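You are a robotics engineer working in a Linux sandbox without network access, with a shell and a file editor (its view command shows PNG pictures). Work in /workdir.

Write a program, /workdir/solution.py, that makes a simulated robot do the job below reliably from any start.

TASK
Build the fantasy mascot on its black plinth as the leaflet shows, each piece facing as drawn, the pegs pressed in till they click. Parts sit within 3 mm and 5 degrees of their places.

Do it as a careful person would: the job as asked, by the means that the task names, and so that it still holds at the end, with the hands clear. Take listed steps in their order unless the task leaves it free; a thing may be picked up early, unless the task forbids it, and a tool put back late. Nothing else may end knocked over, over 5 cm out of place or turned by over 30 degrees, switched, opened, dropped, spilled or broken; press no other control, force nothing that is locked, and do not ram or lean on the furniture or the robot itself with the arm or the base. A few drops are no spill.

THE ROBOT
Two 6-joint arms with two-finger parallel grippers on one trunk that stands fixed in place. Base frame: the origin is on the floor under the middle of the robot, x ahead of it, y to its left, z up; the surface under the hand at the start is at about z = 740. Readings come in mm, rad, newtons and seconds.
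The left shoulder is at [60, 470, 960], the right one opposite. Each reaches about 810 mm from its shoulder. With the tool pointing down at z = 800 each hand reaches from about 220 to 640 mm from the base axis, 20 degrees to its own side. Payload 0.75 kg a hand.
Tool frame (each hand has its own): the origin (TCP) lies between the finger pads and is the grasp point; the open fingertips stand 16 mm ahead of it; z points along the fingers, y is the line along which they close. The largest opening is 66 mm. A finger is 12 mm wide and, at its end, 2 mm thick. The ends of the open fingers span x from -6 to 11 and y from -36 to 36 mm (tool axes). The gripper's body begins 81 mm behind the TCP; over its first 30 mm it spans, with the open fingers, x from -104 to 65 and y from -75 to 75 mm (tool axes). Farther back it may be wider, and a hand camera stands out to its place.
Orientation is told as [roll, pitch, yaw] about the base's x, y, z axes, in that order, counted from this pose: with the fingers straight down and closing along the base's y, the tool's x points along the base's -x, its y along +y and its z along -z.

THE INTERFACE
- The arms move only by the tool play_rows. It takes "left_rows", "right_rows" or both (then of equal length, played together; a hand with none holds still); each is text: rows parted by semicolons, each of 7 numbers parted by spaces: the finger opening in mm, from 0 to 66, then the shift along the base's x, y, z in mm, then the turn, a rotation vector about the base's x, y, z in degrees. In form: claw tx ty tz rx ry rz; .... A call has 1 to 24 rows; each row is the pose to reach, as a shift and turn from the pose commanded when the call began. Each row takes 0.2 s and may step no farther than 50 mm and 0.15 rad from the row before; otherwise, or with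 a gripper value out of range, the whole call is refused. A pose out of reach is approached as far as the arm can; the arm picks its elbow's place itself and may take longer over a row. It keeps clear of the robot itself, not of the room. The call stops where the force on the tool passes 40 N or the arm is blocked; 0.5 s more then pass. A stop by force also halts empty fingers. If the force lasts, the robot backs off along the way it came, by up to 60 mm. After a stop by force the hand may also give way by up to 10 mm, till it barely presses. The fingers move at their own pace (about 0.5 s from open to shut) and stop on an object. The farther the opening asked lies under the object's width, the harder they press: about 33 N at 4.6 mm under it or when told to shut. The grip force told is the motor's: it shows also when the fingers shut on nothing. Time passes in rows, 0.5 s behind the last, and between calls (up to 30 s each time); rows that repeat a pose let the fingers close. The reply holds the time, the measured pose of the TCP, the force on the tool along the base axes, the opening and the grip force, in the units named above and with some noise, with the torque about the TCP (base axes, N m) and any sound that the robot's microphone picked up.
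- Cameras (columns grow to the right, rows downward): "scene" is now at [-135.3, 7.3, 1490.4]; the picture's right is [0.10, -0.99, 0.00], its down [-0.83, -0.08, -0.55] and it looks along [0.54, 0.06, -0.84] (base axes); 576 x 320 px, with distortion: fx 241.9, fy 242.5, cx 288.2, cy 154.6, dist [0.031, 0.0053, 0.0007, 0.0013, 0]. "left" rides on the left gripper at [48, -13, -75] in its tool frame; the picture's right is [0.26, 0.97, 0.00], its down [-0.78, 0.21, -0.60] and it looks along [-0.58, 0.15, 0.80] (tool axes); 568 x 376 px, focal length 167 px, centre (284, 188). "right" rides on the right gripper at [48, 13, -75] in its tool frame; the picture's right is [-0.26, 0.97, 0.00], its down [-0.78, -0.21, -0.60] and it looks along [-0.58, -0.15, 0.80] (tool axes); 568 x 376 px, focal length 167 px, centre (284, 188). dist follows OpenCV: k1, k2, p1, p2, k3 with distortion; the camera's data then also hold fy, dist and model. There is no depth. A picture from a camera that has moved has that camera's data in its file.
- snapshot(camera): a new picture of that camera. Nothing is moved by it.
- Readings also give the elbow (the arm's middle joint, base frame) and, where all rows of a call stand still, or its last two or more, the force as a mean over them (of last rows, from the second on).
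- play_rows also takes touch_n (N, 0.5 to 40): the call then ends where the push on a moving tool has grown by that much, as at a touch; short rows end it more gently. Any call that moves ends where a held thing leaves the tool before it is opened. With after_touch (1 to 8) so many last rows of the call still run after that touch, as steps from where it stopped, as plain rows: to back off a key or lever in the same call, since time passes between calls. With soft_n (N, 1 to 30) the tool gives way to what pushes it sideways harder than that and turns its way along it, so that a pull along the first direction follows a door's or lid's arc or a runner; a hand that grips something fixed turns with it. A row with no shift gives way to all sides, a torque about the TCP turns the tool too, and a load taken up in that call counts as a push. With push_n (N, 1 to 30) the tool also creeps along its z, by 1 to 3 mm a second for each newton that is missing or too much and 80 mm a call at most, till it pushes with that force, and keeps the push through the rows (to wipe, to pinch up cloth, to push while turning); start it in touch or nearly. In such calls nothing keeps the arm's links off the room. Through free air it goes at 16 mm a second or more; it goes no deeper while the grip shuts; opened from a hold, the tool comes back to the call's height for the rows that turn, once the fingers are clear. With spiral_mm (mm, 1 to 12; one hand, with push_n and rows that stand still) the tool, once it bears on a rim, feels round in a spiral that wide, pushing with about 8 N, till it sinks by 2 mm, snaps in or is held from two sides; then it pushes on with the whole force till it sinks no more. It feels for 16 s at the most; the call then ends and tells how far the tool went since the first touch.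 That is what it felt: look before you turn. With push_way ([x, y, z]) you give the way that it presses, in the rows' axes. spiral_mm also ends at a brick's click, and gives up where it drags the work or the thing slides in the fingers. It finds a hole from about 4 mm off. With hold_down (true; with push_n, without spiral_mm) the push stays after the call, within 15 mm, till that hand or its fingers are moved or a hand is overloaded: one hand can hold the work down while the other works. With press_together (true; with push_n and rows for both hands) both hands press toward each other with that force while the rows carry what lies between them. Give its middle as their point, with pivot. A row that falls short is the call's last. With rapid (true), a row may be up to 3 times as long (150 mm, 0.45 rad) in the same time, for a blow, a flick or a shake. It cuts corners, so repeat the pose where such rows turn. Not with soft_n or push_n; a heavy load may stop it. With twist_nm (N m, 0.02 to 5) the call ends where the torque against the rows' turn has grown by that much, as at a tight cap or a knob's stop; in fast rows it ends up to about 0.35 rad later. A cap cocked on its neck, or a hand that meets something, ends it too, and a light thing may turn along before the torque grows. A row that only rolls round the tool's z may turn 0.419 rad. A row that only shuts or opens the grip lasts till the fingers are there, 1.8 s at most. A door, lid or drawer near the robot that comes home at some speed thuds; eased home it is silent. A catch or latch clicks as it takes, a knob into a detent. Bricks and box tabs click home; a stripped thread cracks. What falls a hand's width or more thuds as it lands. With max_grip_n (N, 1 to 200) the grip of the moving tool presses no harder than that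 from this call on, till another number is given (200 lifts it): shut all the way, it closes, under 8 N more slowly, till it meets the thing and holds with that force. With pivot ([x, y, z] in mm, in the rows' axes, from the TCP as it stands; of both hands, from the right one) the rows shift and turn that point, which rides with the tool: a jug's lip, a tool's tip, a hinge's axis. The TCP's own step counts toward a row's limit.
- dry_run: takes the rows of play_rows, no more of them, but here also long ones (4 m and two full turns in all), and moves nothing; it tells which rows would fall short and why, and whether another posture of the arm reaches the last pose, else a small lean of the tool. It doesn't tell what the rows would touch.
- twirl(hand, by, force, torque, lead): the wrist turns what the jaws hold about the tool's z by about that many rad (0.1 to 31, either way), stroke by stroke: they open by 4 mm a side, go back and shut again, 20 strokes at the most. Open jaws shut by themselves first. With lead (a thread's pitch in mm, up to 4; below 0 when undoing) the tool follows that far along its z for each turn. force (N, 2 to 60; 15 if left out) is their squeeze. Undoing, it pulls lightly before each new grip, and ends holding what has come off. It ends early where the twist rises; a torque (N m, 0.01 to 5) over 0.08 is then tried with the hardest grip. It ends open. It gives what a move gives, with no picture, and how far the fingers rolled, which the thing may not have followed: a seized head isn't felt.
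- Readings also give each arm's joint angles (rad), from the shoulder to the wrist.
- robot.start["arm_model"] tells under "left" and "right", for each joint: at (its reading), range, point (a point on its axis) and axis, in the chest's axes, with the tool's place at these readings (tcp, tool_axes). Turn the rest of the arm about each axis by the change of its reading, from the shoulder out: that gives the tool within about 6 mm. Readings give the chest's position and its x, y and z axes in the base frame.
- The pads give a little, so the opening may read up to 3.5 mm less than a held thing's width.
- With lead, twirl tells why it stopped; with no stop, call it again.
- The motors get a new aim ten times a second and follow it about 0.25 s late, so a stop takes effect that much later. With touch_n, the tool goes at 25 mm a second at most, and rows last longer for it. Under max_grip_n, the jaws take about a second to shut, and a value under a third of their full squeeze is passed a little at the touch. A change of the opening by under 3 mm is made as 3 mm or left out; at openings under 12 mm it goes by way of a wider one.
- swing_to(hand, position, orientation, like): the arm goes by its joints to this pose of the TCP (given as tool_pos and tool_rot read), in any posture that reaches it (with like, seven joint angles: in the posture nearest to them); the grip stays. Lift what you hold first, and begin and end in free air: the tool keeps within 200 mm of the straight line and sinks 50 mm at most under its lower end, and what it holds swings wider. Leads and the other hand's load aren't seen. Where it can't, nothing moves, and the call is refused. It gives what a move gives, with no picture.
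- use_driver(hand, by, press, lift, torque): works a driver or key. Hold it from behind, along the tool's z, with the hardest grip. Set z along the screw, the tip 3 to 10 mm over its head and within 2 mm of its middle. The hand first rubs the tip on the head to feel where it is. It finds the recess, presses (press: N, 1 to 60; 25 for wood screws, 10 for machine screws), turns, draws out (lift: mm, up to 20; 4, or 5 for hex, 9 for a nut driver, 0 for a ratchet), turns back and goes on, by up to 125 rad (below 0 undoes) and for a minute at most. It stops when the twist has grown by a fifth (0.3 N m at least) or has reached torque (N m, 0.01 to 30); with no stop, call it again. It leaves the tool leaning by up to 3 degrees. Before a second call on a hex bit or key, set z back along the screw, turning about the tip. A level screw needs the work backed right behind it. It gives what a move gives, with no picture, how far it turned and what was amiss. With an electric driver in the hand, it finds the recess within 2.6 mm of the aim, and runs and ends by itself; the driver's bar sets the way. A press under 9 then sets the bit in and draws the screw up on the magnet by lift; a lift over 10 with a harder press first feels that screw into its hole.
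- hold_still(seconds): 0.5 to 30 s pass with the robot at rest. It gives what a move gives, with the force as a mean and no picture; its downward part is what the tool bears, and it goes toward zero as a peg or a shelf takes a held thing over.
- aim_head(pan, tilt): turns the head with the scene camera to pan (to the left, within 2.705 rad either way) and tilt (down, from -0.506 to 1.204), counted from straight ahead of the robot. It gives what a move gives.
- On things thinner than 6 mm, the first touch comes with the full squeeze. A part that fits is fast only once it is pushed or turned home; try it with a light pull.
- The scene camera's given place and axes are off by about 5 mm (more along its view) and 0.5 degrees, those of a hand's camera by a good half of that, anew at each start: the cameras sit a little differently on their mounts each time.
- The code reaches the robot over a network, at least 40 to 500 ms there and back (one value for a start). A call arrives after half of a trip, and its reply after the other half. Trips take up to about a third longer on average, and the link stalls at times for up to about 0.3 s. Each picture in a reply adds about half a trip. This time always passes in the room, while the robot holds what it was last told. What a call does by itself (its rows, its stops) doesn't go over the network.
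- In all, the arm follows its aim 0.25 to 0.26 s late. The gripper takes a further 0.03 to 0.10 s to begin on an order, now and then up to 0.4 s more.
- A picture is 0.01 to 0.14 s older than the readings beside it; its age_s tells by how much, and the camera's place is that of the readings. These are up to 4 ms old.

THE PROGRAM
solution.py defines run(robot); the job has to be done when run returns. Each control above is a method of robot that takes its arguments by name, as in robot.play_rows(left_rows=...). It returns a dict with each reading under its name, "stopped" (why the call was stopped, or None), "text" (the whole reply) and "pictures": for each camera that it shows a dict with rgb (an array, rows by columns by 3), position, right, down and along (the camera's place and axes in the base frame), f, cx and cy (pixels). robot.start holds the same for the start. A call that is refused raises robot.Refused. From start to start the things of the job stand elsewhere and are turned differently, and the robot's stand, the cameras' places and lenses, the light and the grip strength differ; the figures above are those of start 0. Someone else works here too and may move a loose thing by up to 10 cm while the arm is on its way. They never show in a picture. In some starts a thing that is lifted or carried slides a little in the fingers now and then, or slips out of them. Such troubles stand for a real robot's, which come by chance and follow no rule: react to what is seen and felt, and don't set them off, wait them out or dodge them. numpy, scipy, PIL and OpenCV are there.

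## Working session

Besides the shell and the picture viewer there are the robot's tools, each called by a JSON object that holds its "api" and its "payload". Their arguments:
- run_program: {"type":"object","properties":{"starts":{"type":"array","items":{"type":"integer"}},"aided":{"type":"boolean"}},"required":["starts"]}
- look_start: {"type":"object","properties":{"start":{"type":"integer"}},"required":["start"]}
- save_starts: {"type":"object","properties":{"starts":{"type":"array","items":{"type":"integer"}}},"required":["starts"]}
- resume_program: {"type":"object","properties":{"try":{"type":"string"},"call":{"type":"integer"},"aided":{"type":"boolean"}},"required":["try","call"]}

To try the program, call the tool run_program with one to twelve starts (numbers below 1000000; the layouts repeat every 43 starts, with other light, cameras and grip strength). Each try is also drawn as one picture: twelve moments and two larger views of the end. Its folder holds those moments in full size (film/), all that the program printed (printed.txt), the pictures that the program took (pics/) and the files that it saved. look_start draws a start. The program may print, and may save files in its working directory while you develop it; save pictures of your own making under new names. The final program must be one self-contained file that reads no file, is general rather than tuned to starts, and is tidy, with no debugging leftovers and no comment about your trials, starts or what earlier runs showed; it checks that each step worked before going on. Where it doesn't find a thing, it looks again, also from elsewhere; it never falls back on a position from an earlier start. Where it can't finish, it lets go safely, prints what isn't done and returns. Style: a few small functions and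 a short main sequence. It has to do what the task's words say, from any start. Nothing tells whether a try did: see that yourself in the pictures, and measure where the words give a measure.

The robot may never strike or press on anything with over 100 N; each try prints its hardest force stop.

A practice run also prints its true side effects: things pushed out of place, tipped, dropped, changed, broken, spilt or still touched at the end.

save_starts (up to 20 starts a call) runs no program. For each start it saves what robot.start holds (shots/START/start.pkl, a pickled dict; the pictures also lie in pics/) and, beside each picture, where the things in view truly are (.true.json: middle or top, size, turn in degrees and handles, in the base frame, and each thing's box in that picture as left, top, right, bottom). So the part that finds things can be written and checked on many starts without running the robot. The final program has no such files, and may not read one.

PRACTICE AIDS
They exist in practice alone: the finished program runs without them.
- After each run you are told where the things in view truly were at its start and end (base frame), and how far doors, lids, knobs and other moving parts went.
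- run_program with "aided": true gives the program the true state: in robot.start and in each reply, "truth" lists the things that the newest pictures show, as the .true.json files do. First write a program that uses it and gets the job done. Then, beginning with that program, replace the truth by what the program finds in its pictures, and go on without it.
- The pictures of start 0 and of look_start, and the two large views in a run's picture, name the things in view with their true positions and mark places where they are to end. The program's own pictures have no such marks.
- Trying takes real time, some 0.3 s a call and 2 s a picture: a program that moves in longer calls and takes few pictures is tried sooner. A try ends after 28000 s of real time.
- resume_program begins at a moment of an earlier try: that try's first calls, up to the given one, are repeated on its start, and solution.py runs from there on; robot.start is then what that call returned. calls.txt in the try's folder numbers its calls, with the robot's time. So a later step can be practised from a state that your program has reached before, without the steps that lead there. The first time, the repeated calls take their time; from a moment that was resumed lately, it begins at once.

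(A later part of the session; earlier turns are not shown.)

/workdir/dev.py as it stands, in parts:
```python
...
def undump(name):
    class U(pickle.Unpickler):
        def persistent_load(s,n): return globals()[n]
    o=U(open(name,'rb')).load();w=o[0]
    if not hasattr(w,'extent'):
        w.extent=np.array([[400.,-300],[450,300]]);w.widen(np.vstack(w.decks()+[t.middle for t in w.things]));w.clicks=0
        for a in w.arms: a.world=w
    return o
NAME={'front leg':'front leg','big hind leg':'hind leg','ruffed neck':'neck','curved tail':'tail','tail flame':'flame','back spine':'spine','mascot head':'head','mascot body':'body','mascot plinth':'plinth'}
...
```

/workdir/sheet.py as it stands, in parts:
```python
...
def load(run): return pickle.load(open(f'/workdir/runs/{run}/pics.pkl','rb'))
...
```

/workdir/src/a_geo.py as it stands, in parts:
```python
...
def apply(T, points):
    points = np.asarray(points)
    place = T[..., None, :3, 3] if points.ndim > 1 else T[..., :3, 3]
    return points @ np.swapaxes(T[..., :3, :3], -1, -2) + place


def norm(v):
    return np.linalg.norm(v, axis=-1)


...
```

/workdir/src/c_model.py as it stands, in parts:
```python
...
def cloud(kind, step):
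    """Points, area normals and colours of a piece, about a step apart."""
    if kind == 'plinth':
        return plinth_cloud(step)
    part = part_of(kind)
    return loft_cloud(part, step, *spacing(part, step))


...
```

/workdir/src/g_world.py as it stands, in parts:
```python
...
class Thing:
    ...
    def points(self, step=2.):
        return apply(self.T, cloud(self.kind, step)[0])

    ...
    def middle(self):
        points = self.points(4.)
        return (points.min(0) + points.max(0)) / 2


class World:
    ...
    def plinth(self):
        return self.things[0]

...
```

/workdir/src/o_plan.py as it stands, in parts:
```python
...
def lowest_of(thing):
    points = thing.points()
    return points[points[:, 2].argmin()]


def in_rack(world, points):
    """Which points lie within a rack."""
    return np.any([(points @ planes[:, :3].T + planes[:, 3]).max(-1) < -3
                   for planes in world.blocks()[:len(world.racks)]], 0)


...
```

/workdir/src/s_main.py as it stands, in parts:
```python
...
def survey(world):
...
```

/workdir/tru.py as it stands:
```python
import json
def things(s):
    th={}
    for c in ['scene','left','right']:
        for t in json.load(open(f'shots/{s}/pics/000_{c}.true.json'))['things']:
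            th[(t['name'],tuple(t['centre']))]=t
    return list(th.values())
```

```bash
cd /workdir; ./lg 042_start21 0 9999 "touch|pressed|dragged|RESULT|TROUBLE" 50 170
```

```text
[256 1] touch [-0.5 0.3 -0.3] mm [-0.3 -0.1 0.1] deg [-11.3 -8.2 4.1]
[258 1] pressed [-0.158 0.092 -1.528] [-2.3 -2.1 6.4]
[260 1] dragged [-9.921 -24.412 -7.348] [11.7 10.3 -3.5]
[262 2] RESULT right wing 6 [0. -30. 0.] tilt 25 misfit 0.12 [-0. -1. -0.] [1.1 -0.7 -0.8] mm [0. -0.6 0.3] deg
[275 2] touch [0.1 -0.9 -0.5] mm [0.1 -0.1 -0.1] deg [-4.6 1.5 13.5]
[276 2] pressed [0.625 0.916 0.112] [-6.9 3.5 11.7]
[278 2] dragged [-37.048 0.562 -4.85 ] [8.2 -2.4 -5.1]
[280 3] RESULT front leg 6 [-35. 0. 0.] tilt 2 misfit 0.31 [-3. 2. 2.] [0.7 0.4 3.6] mm [-3.5 -1.1 -0.6] deg
[293 3] touch [-0. -0.6 -0.6] mm [-0. 0.1 -0.1] deg [-8.1 1.9 4.4]
[294 3] pressed [1.138 0.234 -0.612] [6.2 -1.1 6.1]
[297 3] dragged [-6.222 34.976 -4.951] [4.8 -2. -4.1]
[299 3] RESULT front leg 10 [0. 35. 0.] tilt 6 misfit 0.11 [-0. 6. -0.] [-4.9 -0.8 4.8] mm [-0.5 1.4 -0.2] deg
[307 3] touch [0.6 0.3 -0.9] mm [-0.1 0.2 -0.1] deg [-10.2 -8.4 2.6]
[308 3] pressed [-1.188 -2.408 -4.833] [-7.3 -6. 9.7]
[311 3] dragged [-20.061 -22.898 -6.998] [11.8 11.1 -2.7]
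[313 4] RESULT right wing 10 [-10. -30. 0.] tilt 24 misfit 0.11 [0. -0. -0.] [0. -0.2 -0. ] mm [-0.2 -0.1 0.2] deg
[324 5] touch [-0.5 1. -0.1] mm [-0. -0. -0.1] deg [-11.2 -8. 5.8]
[325 5] pressed [-0.401 0.07 -1.435] [-4.3 -2.4 8.6]
[328 5] dragged [-3.695 -20.298 -15.242] [9.6 7.1 -7.4]
[330 5] RESULT hind leg 7 [0. -15. 0.] tilt 52 misfit 0.11 [4. 4. 0.] [-4.6 -0.2 0.9] mm [0.1 -2. -0.1] deg
[343 5] touch [-0.1 -1.8 -0.5] mm [0.3 -0.2 -0.2] deg [-12.7 6.6 4.4]
[345 5] pressed [-0.205 -0.411 -1.398] [-12.5 6.2 7.9]
[348 5] dragged [-7.379 24.679 -4.532] [13.1 -8.1 -2.1]
[350 5] RESULT tail 7 [0. 35. 0.] tilt 29 misfit 0.17 [3. 3. 1.] [-2. 1.5 3.4] mm [0.4 0.3 -0. ] deg
[358 6] touch [-0.6 -0.5 -0.1] mm [0.1 -0.4 0. ] deg [0.3 -0.5 2.4]
[359 6] pressed [-0.02 -0.126 -0.103] [-5.9 -8.8 6.2]
[362 6] dragged [-2.193 -36.193 -2.957] [6. 7.2 -3.7]
[364 6] RESULT left ear 5 [0. -35. 0.] tilt 4 misfit 0.11 [-0. -3. -1.] [-0.1 -1.4 3.3] mm [-0.8 3.5 -0.1] deg
[372 6] touch [0.9 -0.1 -0. ] mm [-0.1 0.1 0. ] deg [-12.9 -4. 3.4]
[373 6] pressed [-2.195 0.519 -1.495] [7.6 1.6 -0.9]
[376 6] dragged [-5.323 -35.756 -6.491] [12.8 3.2 -3.7]
[378 6] RESULT right horn 7 [0. -35. 0.] tilt 15 misfit 0.16 [1. -1. -3.] [-0.9 1.3 -0.5] mm [-3.5 2.5 -1.7] deg
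```

```bash
cd /workdir; sed -n 133,165p src/i_find.py; for r in 041_start12 041_start5 041_start17 041_start21 039_start0 039_start32 040_start19; do grep -A3 calibration runs/$r/say.txt | tr -d '\n' | sed -E 's/  +/ /g; s/array//g' | cut -c1-420; echo; done
```

```text
def sighting(view, thing, grains=(3, 3, 1, 1)):
    """A thing's pose in one camera's frame, with the matrix that scales its errors; None if it doesn't match."""
    before = thing.T
    result = fit([[thing]], [view], [(20, .2)], grains, sway=(.35, .002))
    seen, thing.T = inv(view.C) @ thing.T, before
    if result.misfit[0] < .35 and result.pixels[0] > 300:
        to_middle = adjoint(inv(result.frames[0]) @ view.C @ seen)
        return Sighting(view, thing, seen, np.linalg.inv(np.linalg.cholesky(result.covariance[:6, :6])) @ to_middle)


def calibrate(world, sightings):
    """Finds the joint offsets, camera mounts and poses of things that agree best with the sightings."""
    things = list(dict.fromkeys(s.thing for s in sightings))
    starts = [thing.T for thing in things]
    expected = np.tile([.015] * 3 + [.035] * 3 + [1.8] * 3 + [.004] * 3, 2)

    def errors(x):
        for arm, values in zip(world.arms, (x[:24] * expected).reshape(2, 2, 6)):
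            arm.offset, arm.mount = values
        for thing, T, step in zip(things, starts, x[24:].reshape(-1, 6) * [1, 1, 1, .01, .01, .01]):
            thing.T = T @ step_pose(step)
        out = [x[:24], (world.plinth.T[2] - [0, 0, 1, DECK])[[0, 1, 3]] / [.005, .005, 2]]
        for s in sightings:
            s.view.recalibrate()
            error = s.whiten @ step_of(inv(s.view.C @ s.seen) @ s.thing.T)
            out.append(error / (1 + error @ error / 40) ** .25)
        return np.concatenate(out)

    known = np.concatenate([np.r_[arm.offset, arm.mount] for arm in world.arms]) / expected
    result = least_squares(errors, np.r_[known, np.zeros(6 * len(things))], method='lm', ftol=1e-4)
    return norm(errors(result.x)[27:].reshape(-1, 6))
[80 6] calibration [1.4 2.3 1.4 1.6 1.1 1.1 2.6 1.2 0.6 1.5 1.4 1.1 1. 0.4] [(([ 0.011, -0.007, 0.002, -0.047, 0.032, -0.07 ]), ([ 0.798, -0.171, 0.725, -0.002, 0.002, 0.002])), (([ 0.001, -0.01 , -0.005, 0.01 , 0.029, 0.041]), ([ 0.483, -0.816, -4.256, -0. , -0.001, -0. ]))] [[ 0.003 1. -0.014 510.362] [ -1. 0.003 0.002 -16.765] [ 0.002 0.014 1. 766.843] [ 0. 0. 0. 1. ]]

[76 6] calibration [0.8 1.5 1.7 0.8 1.1 1. 2.9 2. 1.1 1.4 1. 0.6 0.5 1. ] [(([ 0.028, 0.011, -0.012, -0.074, -0.027, -0.029]), ([ 0.908, 0.933, -1.558, -0.002, 0.004, 0.003])), (([ 0.014, 0.007, -0.01 , -0.038, -0.023, 0.009]), ([-0.425, -0.875, -0.661, 0. , 0.002, 0.002]))] [[ 0.709 -0.705 -0.002 492.678] [ 0.705 0.709 0.003 -5.476] [ -0.001 -0.004 1. 761.597] [ 0. 0. 0. 1. ]]

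[89 6] calibration [1.4 0.8 0.4 1.3 0.6 2.3 0.9 1.2 1.5 0.8 0.6 0.7 0.5 0.9] [(([-0.018, -0.008, 0.005, 0.04 , -0.008, 0.013]), ([-0.67 , 1.316, -3.62 , 0.001, -0.005, -0.004])), (([ 0.009, -0.003, 0.003, -0.021, -0.023, -0.049]), ([ 1.397, -1.527, 0.424, 0.003, 0.001, -0. ]))] [[ 0.069 0.998 -0.002 457.19 ] [ -0.998 0.069 -0.001 60.868] [ -0.001 0.002 1. 762.96 ] [ 0. 0. 0. 1. ]]

[70 6] calibration [0.7 0.9 1.5 0.8 1.5 2.5 1.2 1.4 0.8 1.1 0.7 0.6 1.4 1.3] [(([ 0.001, 0.002, -0.002, -0.033, 0.016, 0.008]), ([-2.26 , 0.279, 2.094, -0.002, 0.007, 0.005])), (([ 0.008, 0. , -0.002, 0.006, -0.031, -0.033]), ([ 0.677, 0.736, 0.069, -0.001, -0.003, -0.003]))] [[ 0.008 1. -0.003 467.188] [ -1. 0.008 0.001 -65.229] [ 0.001 0.003 1. 762.779] [ 0. 0. 0. 1. ]]

[74 6] calibration [1.6 1. 0.9 0.8 1.7 1.9 1.4 2.3 1.5 0.9 1. 2.3 1. 0.7] [(([-0.007, 0.002, -0.001, -0.017, 0.043, -0.037]), ([-0.606, 0.093, 0.522, 0.004, -0.001, 0. ])), (([-0.006, 0.002, -0.001, 0.042, -0.01 , -0.043]), ([ 2.565, 0.166, 2.175, 0.001, 0.001, -0.001]))] [[ 0.012 1. -0.001 463.374] [ -1. 0.012 -0.002 -14.093] [ -0.002 0.001 1. 762.464] [ 0. 0. 0. 1. ]]

[66 6] calibration [0.8 0.7 0.6 0.9 1.5 1.1 0.6 2.2 0.7 1.5 0.6 2.3 1.6 1.4] [(([ 0.004, 0.01 , -0.002, -0.018, 0.025, -0.002]), ([2.614, 1.616, 2.165, 0.002, 0.006, 0.004])), (([ 0.016, 0.004, 0.003, -0.048, 0.016, 0.009]), ([-0.171, -3.924, -1.307, 0.004, -0.002, -0.001]))] [[ -0.271 0.962 0.001 515.748] [ -0.962 -0.271 0. 26.827] [ 0.001 -0.001 1. 760.18 ] [ 0. 0. 0. 1. ]]

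[75 6] calibration [3.8 1.8 4.4 5.4 2.8 3.6 2.1 4.8 4. 2.5 4.4 2.4 1.1 1.6] [(([-0.028, -0.003, 0.005, 0.024, 0.002, -0.066]), ([ 2.255, 0.437, 0.727, -0.003, 0.003, 0.003])), (([-0.057, -0.012, 0.004, 0.175, -0.035, -0.026]), ([ 0.9 , 0.819, -5.041, -0. , -0.002, -0.002]))] [[ 0.999 0.046 -0. 461.257] [ -0.046 0.999 -0. 18.017] [ 0. 0. 1. 760.417] [ 0. 0. 0. 1. ]]
```

```bash
cd /workdir; cat > t.py <<'EOF'
from cases import *
import tru
for s in (12,5,17,21):
    w=undump(f'runs/041_start{s}/survey.pkl')[0];A=[];B=[]
    st=pickle.load(open(f'shots/{s}/start.pkl','rb'))
    for t in tru.things(s):
        k=NAME.get(t['name'],t['name']);c=np.array(t['centre'])
        if k not in('front leg','hind leg','body','head','tail'): continue
        u=min([u for u in w.things if u.kind==k],key=lambda u:norm(u.middle-c));p=cloud(k,2.)[0];m=apply(u.T,(p.min(0)+p.max(0))/2)
        if norm(m-c)<20: A.append(c);B.append(m)
    A,B=np.array(A),np.array(B);print(s,st.get('chest position'),np.array(st.get('chest axes'))[2],'mean diff',(B-A).mean(0))
    P=np.array([[*u.middle[:2],u.points()[:,2].min()] for u in w.things[1:] if u.points()[:,2].min()<748.5 and not in_rack(w,lowest_of(u))])
    X=np.c_[np.ones(len(P)),(P[:,0]-450)/1000,P[:,1]/1000];c=np.linalg.lstsq(X,P[:,2],rcond=None)[0];print('  plane',c,'res',(P[:,2]-X@c).std().round(1),'plinth',w.plinth.T[2],w.plinth.T[:3,2])
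EOF
python t.py; ls runs/040_start19/pics | head -40 | tr '\n' ' '; cat runs/040_start19/pics/000_left.json | head -c 600; grep -c . runs/040_start19/say.txt; ./lg 040_start19 0 80 "." 10
```

```text
12 [-0.2, -0.1, 960.1] [0. 0. 1.] mean diff [-4.352  3.167  3.519]
  plane [743.698  11.495  -5.048] res 0.9 plinth [  0.002   0.014   1.    766.843] [-0.014  0.002  1.   ]
5 [-0.1, 0.1, 960.0] [0. 0. 1.] mean diff [ 6.817  0.003 -1.751]
  plane [738.784  -2.617  -2.321] res 0.7 plinth [ -0.001  -0.004   1.    761.597] [-0.002  0.003  1.   ]
17 [-0.1, 0.0, 960.1] [0. 0. 1.] mean diff [2.226 0.174 0.582]
  plane [740.628   5.276  -1.683] res 0.5 plinth [ -0.001   0.002   1.    762.96 ] [-0.002 -0.001  1.   ]
21 [0.1, -0.1, 959.9] [0. 0. 1.] mean diff [ 0.399  5.673 -0.084]
  plane [740.235  -0.684  -3.545] res 0.6 plinth [  0.001   0.003   1.    762.779] [-0.003  0.001  1.   ]
000_left.json 000_left.png 000_right.json 000_right.png 000_scene.json 000_scene.png 006_scene.json 006_scene.png 010_left.json 010_left.png 012_left.json 012_left.png 016_left.json 016_left.png 019_left.json 019_left.png 021_left.json 021_left.png 024_left.json 024_left.png 026_left.json 026_left.png 030_right.json 030_right.png 033_right.json 033_right.png 037_right.json 037_right.png 039_right.json 039_right.png 042_right.json 042_right.png 044_right.json 044_right.png 047_right.json 047_right.png 051_left.json 051_left.png 052_right.json 052_right.png {"position": [332.9, 156.1, 1055.4], "right": [-0.2526, 0.9675, 0.0129], "down": [0.7828, 0.1965, 0.5905], "along": [0.5688, 0.1592, -0.8069], "f": 167.1, "cx": 284.0, "cy": 188.0, "age_s": 0.042}395
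[75 6] calibration [3.8 1.8 4.4 5.4 2.8 3.6 2.1 4.8 4. 2.5 4.4 2.4 1.1 1.6] [(array([-0.028, -0.003, 0.005, 0.024, 0.002, -0.066]), array([2.255, 0.43
```

```bash
cd /workdir; ls; wc -l src/*.py; cat solution.py
```

```text
L
__pycache__
bak
bot.py
cases.py
collect.py
conv.py
data.py
dev.py
ed.py
exp.py
exp_prep.py
export.py
fake.py
kfit.py
kin.py
leaf.py
lg
mb.py
mb2.py
models
o1.txt
o2.txt
ov.py
pics
ref1.py
runs
say.txt
seed.py
sfm.py
sheet.py
shots
solution.py
src
start0
t.py
t1.py
t2.py
t3.py
tg.py
tp.py
tru.py
ts.py
tseat.py
tw.py
unw.py
up.py
v
    87 src/a_geo.py
   117 src/b_parts.py
   138 src/c_model.py
   122 src/d_compare.py
    60 src/e_kin.py
    88 src/f_arm.py
    91 src/g_world.py
   157 src/h_view.py
   165 src/i_find.py
   252 src/k_move.py
    70 src/l_survey.py
   253 src/m_search.py
   101 src/n_grasp.py
   159 src/o_plan.py
   225 src/p_hands.py
   273 src/q_seat.py
   147 src/r_free.py
   155 src/s_main.py
  2660 total
import sys; sys.path.insert(0,"/workdir")
from exp import run
```

```bash
cd /workdir; cat src/a_geo.py src/g_world.py src/f_arm.py
```

```text
"""Builds the fantasy mascot on its plinth.

Every piece has a painted 3D model that is fitted to the pictures of the hand cameras. A piece is
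picked up, handed over where the first grasp does not suit its seat, steered over its hole while
the other hand watches, pressed home and checked. Lengths are in mm, poses are 4x4 matrices.
"""
from collections import namedtuple
from contextlib import suppress
from functools import lru_cache, partial
from itertools import groupby, product

import cv2
import numpy as np
from scipy.interpolate import CubicSpline
from scipy.linalg import block_diag
from scipy.optimize import least_squares
from scipy.sparse import csc_matrix
from scipy.spatial import ConvexHull, cKDTree
from scipy.spatial.distance import cdist
from scipy.spatial.transform import Rotation

# ---------------------------------------------------------------- geometry

UP = np.array([0., 0., 1.])
DOWN = np.diag([-1., 1., -1.])


def turn(vector):
    return Rotation.from_rotvec(vector).as_matrix()


def turn_of(R):
    return Rotation.from_matrix(R).as_rotvec()


def pose(R=np.eye(3), p=(0, 0, 0)):
    R, p = np.asarray(R), np.asarray(p)
    T = np.zeros(np.broadcast_shapes(R.shape[:-2], p.shape[:-1]) + (4, 4))
    T[..., :3, :3], T[..., :3, 3], T[..., 3, 3] = R, p, 1
    return T


def shift(x=0., y=0., z=0.):
    return pose(p=(x, y, z))


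def inv(T):
    return np.linalg.inv(T)


def apply(T, points):
    points = np.asarray(points)
    place = T[..., None, :3, 3] if points.ndim > 1 else T[..., :3, 3]
    return points @ np.swapaxes(T[..., :3, :3], -1, -2) + place


def norm(v):
    return np.linalg.norm(v, axis=-1)


def unit(v):
    return v / (norm(v)[..., None] + 1e-12)


def step_pose(d):
    return pose(turn(d[..., 3:]), d[..., :3])


def step_of(T):
    return np.concatenate([T[..., :3, 3], turn_of(T[..., :3, :3])], -1)


def adjoint(T):
    R = T[:3, :3]
    return np.block([[R, np.cross(T[:3, 3], R.T).T], [np.zeros((3, 3)), R]])


def weight(mm, rad):
    return np.diag(np.r_[np.ones(3) * mm, np.ones(3) * rad] ** -2)


def box(xs, ys, zs):
    return np.array([[x, y, z] for x in xs for y in ys for z in zs], float)


def planes_of(corners):
    return np.unique(ConvexHull(corners).equations.round(4), axis=0)
# ---------------------------------------------------------------- what is where

TABLE, DECK = 740., 762.
# Sections of a finger: z, x from, x to, y from, y to (y counts from half the opening).
FINGER = np.array([[16, -2, 10, 0, 2], [0, -4.5, 12, 1, 8.5], [-38, -16, 20, 6, 22], [-47, -20, 23, 7, 25.5],
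                   [-57, -22, 25, 7.5, 25.5], [-62, -20, 20, 8, 30], [-75, -20, 20, 8, 30]])
FINGER_Z = np.array([15, 12.5, 9.5, 6, 2, -3, -9, -16, -24, -33, -43, -53, -66])
# The rest of a hand as balls: x, y, z, radius.
PALM = np.array([[0, y, -92, 26] for y in range(-57, 58, 19)] + [[46, y, -90, 22] for y in (-13, 13)]
                + [[-35, 0, -115, 26], [-55, 0, -112, 26], [0, 0, -130, 38], [0, 0, -165, 38], [0, 0, -200, 38]]
                + [[x, y, z, 19] for x in (-68, -88) for y in (-9, 9) for z in (-97, -117)], float)


def finger_section(z):
    return [np.interp(-z, -FINGER[:, 0], column) for column in FINGER.T[1:]]


def finger_balls():
    x0, x1, y0, y1 = finger_section(FINGER_Z)
    r = (y1 - y0) / 2
    return np.vstack([np.c_[x0 + r + (x1 - x0 - 2 * r) * k, y0 + r, FINGER_Z, r] for k in np.linspace(0, 1, 3)])


def hand_balls(opening):
    """Balls that fill a hand, in the tool's frame, for one opening or many."""
    fingers = finger_balls() + np.multiply.outer(opening, [[0, .5, 0, 0]])
    return np.concatenate([fingers, fingers * [1, -1, 1, 1], np.broadcast_to(PALM, np.shape(opening) + PALM.shape)], -2)


def hand_solids(opening):
    """Corners of the convex blocks that a hand hides things behind."""
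    levels = (17, 11, 5, -2, -12, -24, -38, -47, -57, -75)
    sections = []
    for z in levels:
        x0, x1, y0, y1 = finger_section(z)
        rim = (17 - z) / 25
        sections.append(box((x0 - rim, x1 + rim), np.array([y0 - rim / 2, y1 + rim]) + opening / 2, [z]))
    slices = [np.vstack(pair) * [1, side, 1] for pair in zip(sections, sections[1:]) for side in (1, -1)]
    return slices + [box((-22, 22), (-77, 77), (-72, -112)), box((-106, -20), (-28, 28), (-80, -135)),
                     box((-35, 35), (-35, 35), (-112, -220)), box((22, 67), (-30, 30), (-72, -110))]


class Thing:
    def __init__(self, kind, T):
        self.kind, self.T, self.seated = kind, T, False

    def points(self, step=2.):
        return apply(self.T, cloud(self.kind, step)[0])

    @property
    def middle(self):
        points = self.points(4.)
        return (points.min(0) + points.max(0)) / 2


class World:
    """The arms, the pieces with the plinth first, and the outlines of the racks and of the leaflet."""

    def __init__(self, robot):
        self.robot, self.clicks = robot, 0
        left, right = self.arms = [Arm(self, name) for name in SIDES]
        left.other, right.other = right, left
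        self.things, self.racks, self.leaflet, self.clutter = [], [], None, np.zeros((0, 3))
        self.greys = {name: [] for name in ('scene', *SIDES)}
        self.extent = np.array([[400., -300], [450, 300]])

    def call(self, control, **arguments):
        """Works one of the robot's controls, and takes note of the readings and the sounds."""
        reply = getattr(self.robot, control)(**arguments)
        self.clicks += str(reply.get('heard')).count('snap')
        for arm in self.arms:
            arm.note(reply)
        return reply

    def widen(self, places):
        """Takes note that the table reaches to these places."""
        places = np.r_[self.extent, places[:, :2]]
        self.extent = np.array([places.min(0), places.max(0)])

    @property
    def plinth(self):
        return self.things[0]

    def decks(self):
        """Corners of the tops of the plinth and of the racks."""
        return self.racks + [apply(thing.T, [[-105, -55, 0], [105, -55, 0], [105, 55, 0], [-105, 55, 0]])
                             for thing in self.things[:1]]

    def blocks(self):
        """The plinth and the racks as the planes round them."""
        return [planes_of(np.r_[top, top - 100 * UP]) for top in self.decks()]
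# ---------------------------------------------------------------- moving the arms


class Arm:
    """One arm. Readings and aims are the motors' angles; q, tool and camera are the calibrated ones."""

    def __init__(self, world, name):
        self.world, self.name, self.side = world, name, SIDES[name]
        self.offset, self.mount, self.trim = np.zeros((3, 6))
        self.claw, self.other, self.astray = 66., None, True
        self.load, self.grip, self.grasp = None, None, None
        self.note(world.robot.start)
        self.aim = self.reading

    def note(self, reply):
        self.reading = np.delete(reply[self.name + '_joint angles'], 2)
        self.opening, self.force = reply[self.name + '_opening'], np.array(reply[self.name + '_ft_force'])
        R = Rotation.from_euler('xyz', reply[self.name + '_tool_rot']).as_matrix() @ DOWN
        self.note_pose(pose(R, reply[self.name + '_tool_pos']))

    def note_pose(self, T):
        """Takes the joint angles from the tool's pose, which is read more finely."""
        finer = joints_for(self.side, T)
        if np.abs(finer - self.reading).max() < .1:
            self.reading = finer
        if self.load:
            self.load.T = self.tool @ self.grip

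    @property
    def q(self):
        return self.reading + self.offset

    @property
    def tool(self):
        return chain(self.side, self.q)[0]

    @property
    def lens(self):
        return lens(self.side) @ step_pose(self.mount)

    def rows(self, aims):
        here, poses = chain(self.side, self.aim)[0], chain(self.side, aims)[0]
        turns = np.degrees(turn_of(poses[:, :3, :3] @ here[:3, :3].T))
        rows = np.c_[np.full(len(aims), self.claw), poses[:, :3, 3] - here[:3, 3], turns]
        return ';'.join(' '.join('%.3f' % value for value in row) for row in rows)

    def resync(self):
        """Commands the pose that the arm is in, so that its aim is known again."""
        self.aim, self.astray = resting_aim(self, self.q), True
        T = chain(self.side, self.aim)[0]
        angles = Rotation.from_matrix(T[:3, :3] @ DOWN).as_euler('xyz')
        with suppress(self.world.robot.Refused):
            reply = self.world.call('swing_to', hand=self.name, position=T[:3, 3].tolist(),
                                    orientation=angles.tolist(), like=np.insert(self.aim, 2, 0).tolist())
            self.astray = bool(cut_short(reply))


def row_steps(side, way, pace=1.):
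    """Aims along a way in joint space, one for each row."""
    fine = np.vstack([np.linspace(a, b, 40, endpoint=False) for a, b in zip(way, way[1:])] + [way[-1]])
    T = chain(side, fine)[0]
    cost = np.max([norm(np.diff(T[:, :3, 3], axis=0)) / 45, np.abs(np.diff(fine, axis=0)).max(1) / .3,
                   norm(turn_of(T[1:, :3, :3] @ np.swapaxes(T[:-1, :3, :3], 1, 2))) / .135], 0)
    cost = np.r_[0, np.cumsum(cost / pace + 1e-9)]
    marks = np.linspace(0, cost[-1], int(cost[-1]) + 2)[1:]
    return np.stack([np.interp(marks, cost, column) for column in fine.T], 1)


def cut_short(reply):
    return reply['stopped'] or 'out of reach' in reply['text']


def play(aims, rest=1, **options):
    """Plays a list of aims for each given arm and returns the last reply."""
    count = max(len(a) for a in aims.values()) + rest
    aims = {arm: np.array(a)[np.minimum(np.arange(count), len(a) - 1)] for arm, a in aims.items()}
    world = next(iter(aims)).world
    for i in range(0, count, 24):
        rows = {arm.name + '_rows': arm.rows(a[i:i + 24]) for arm, a in aims.items()}
        reply = world.call('play_rows', **rows, **options)
        for arm, a in aims.items():
            arm.aim = a[i:i + 24][-1]
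        if cut_short(reply):
            say('CUT', [line for line in reply['text'].split('\n') if 'row' in line])  # DEV
            for arm in world.arms:
                arm.resync()
            break
    return reply
```

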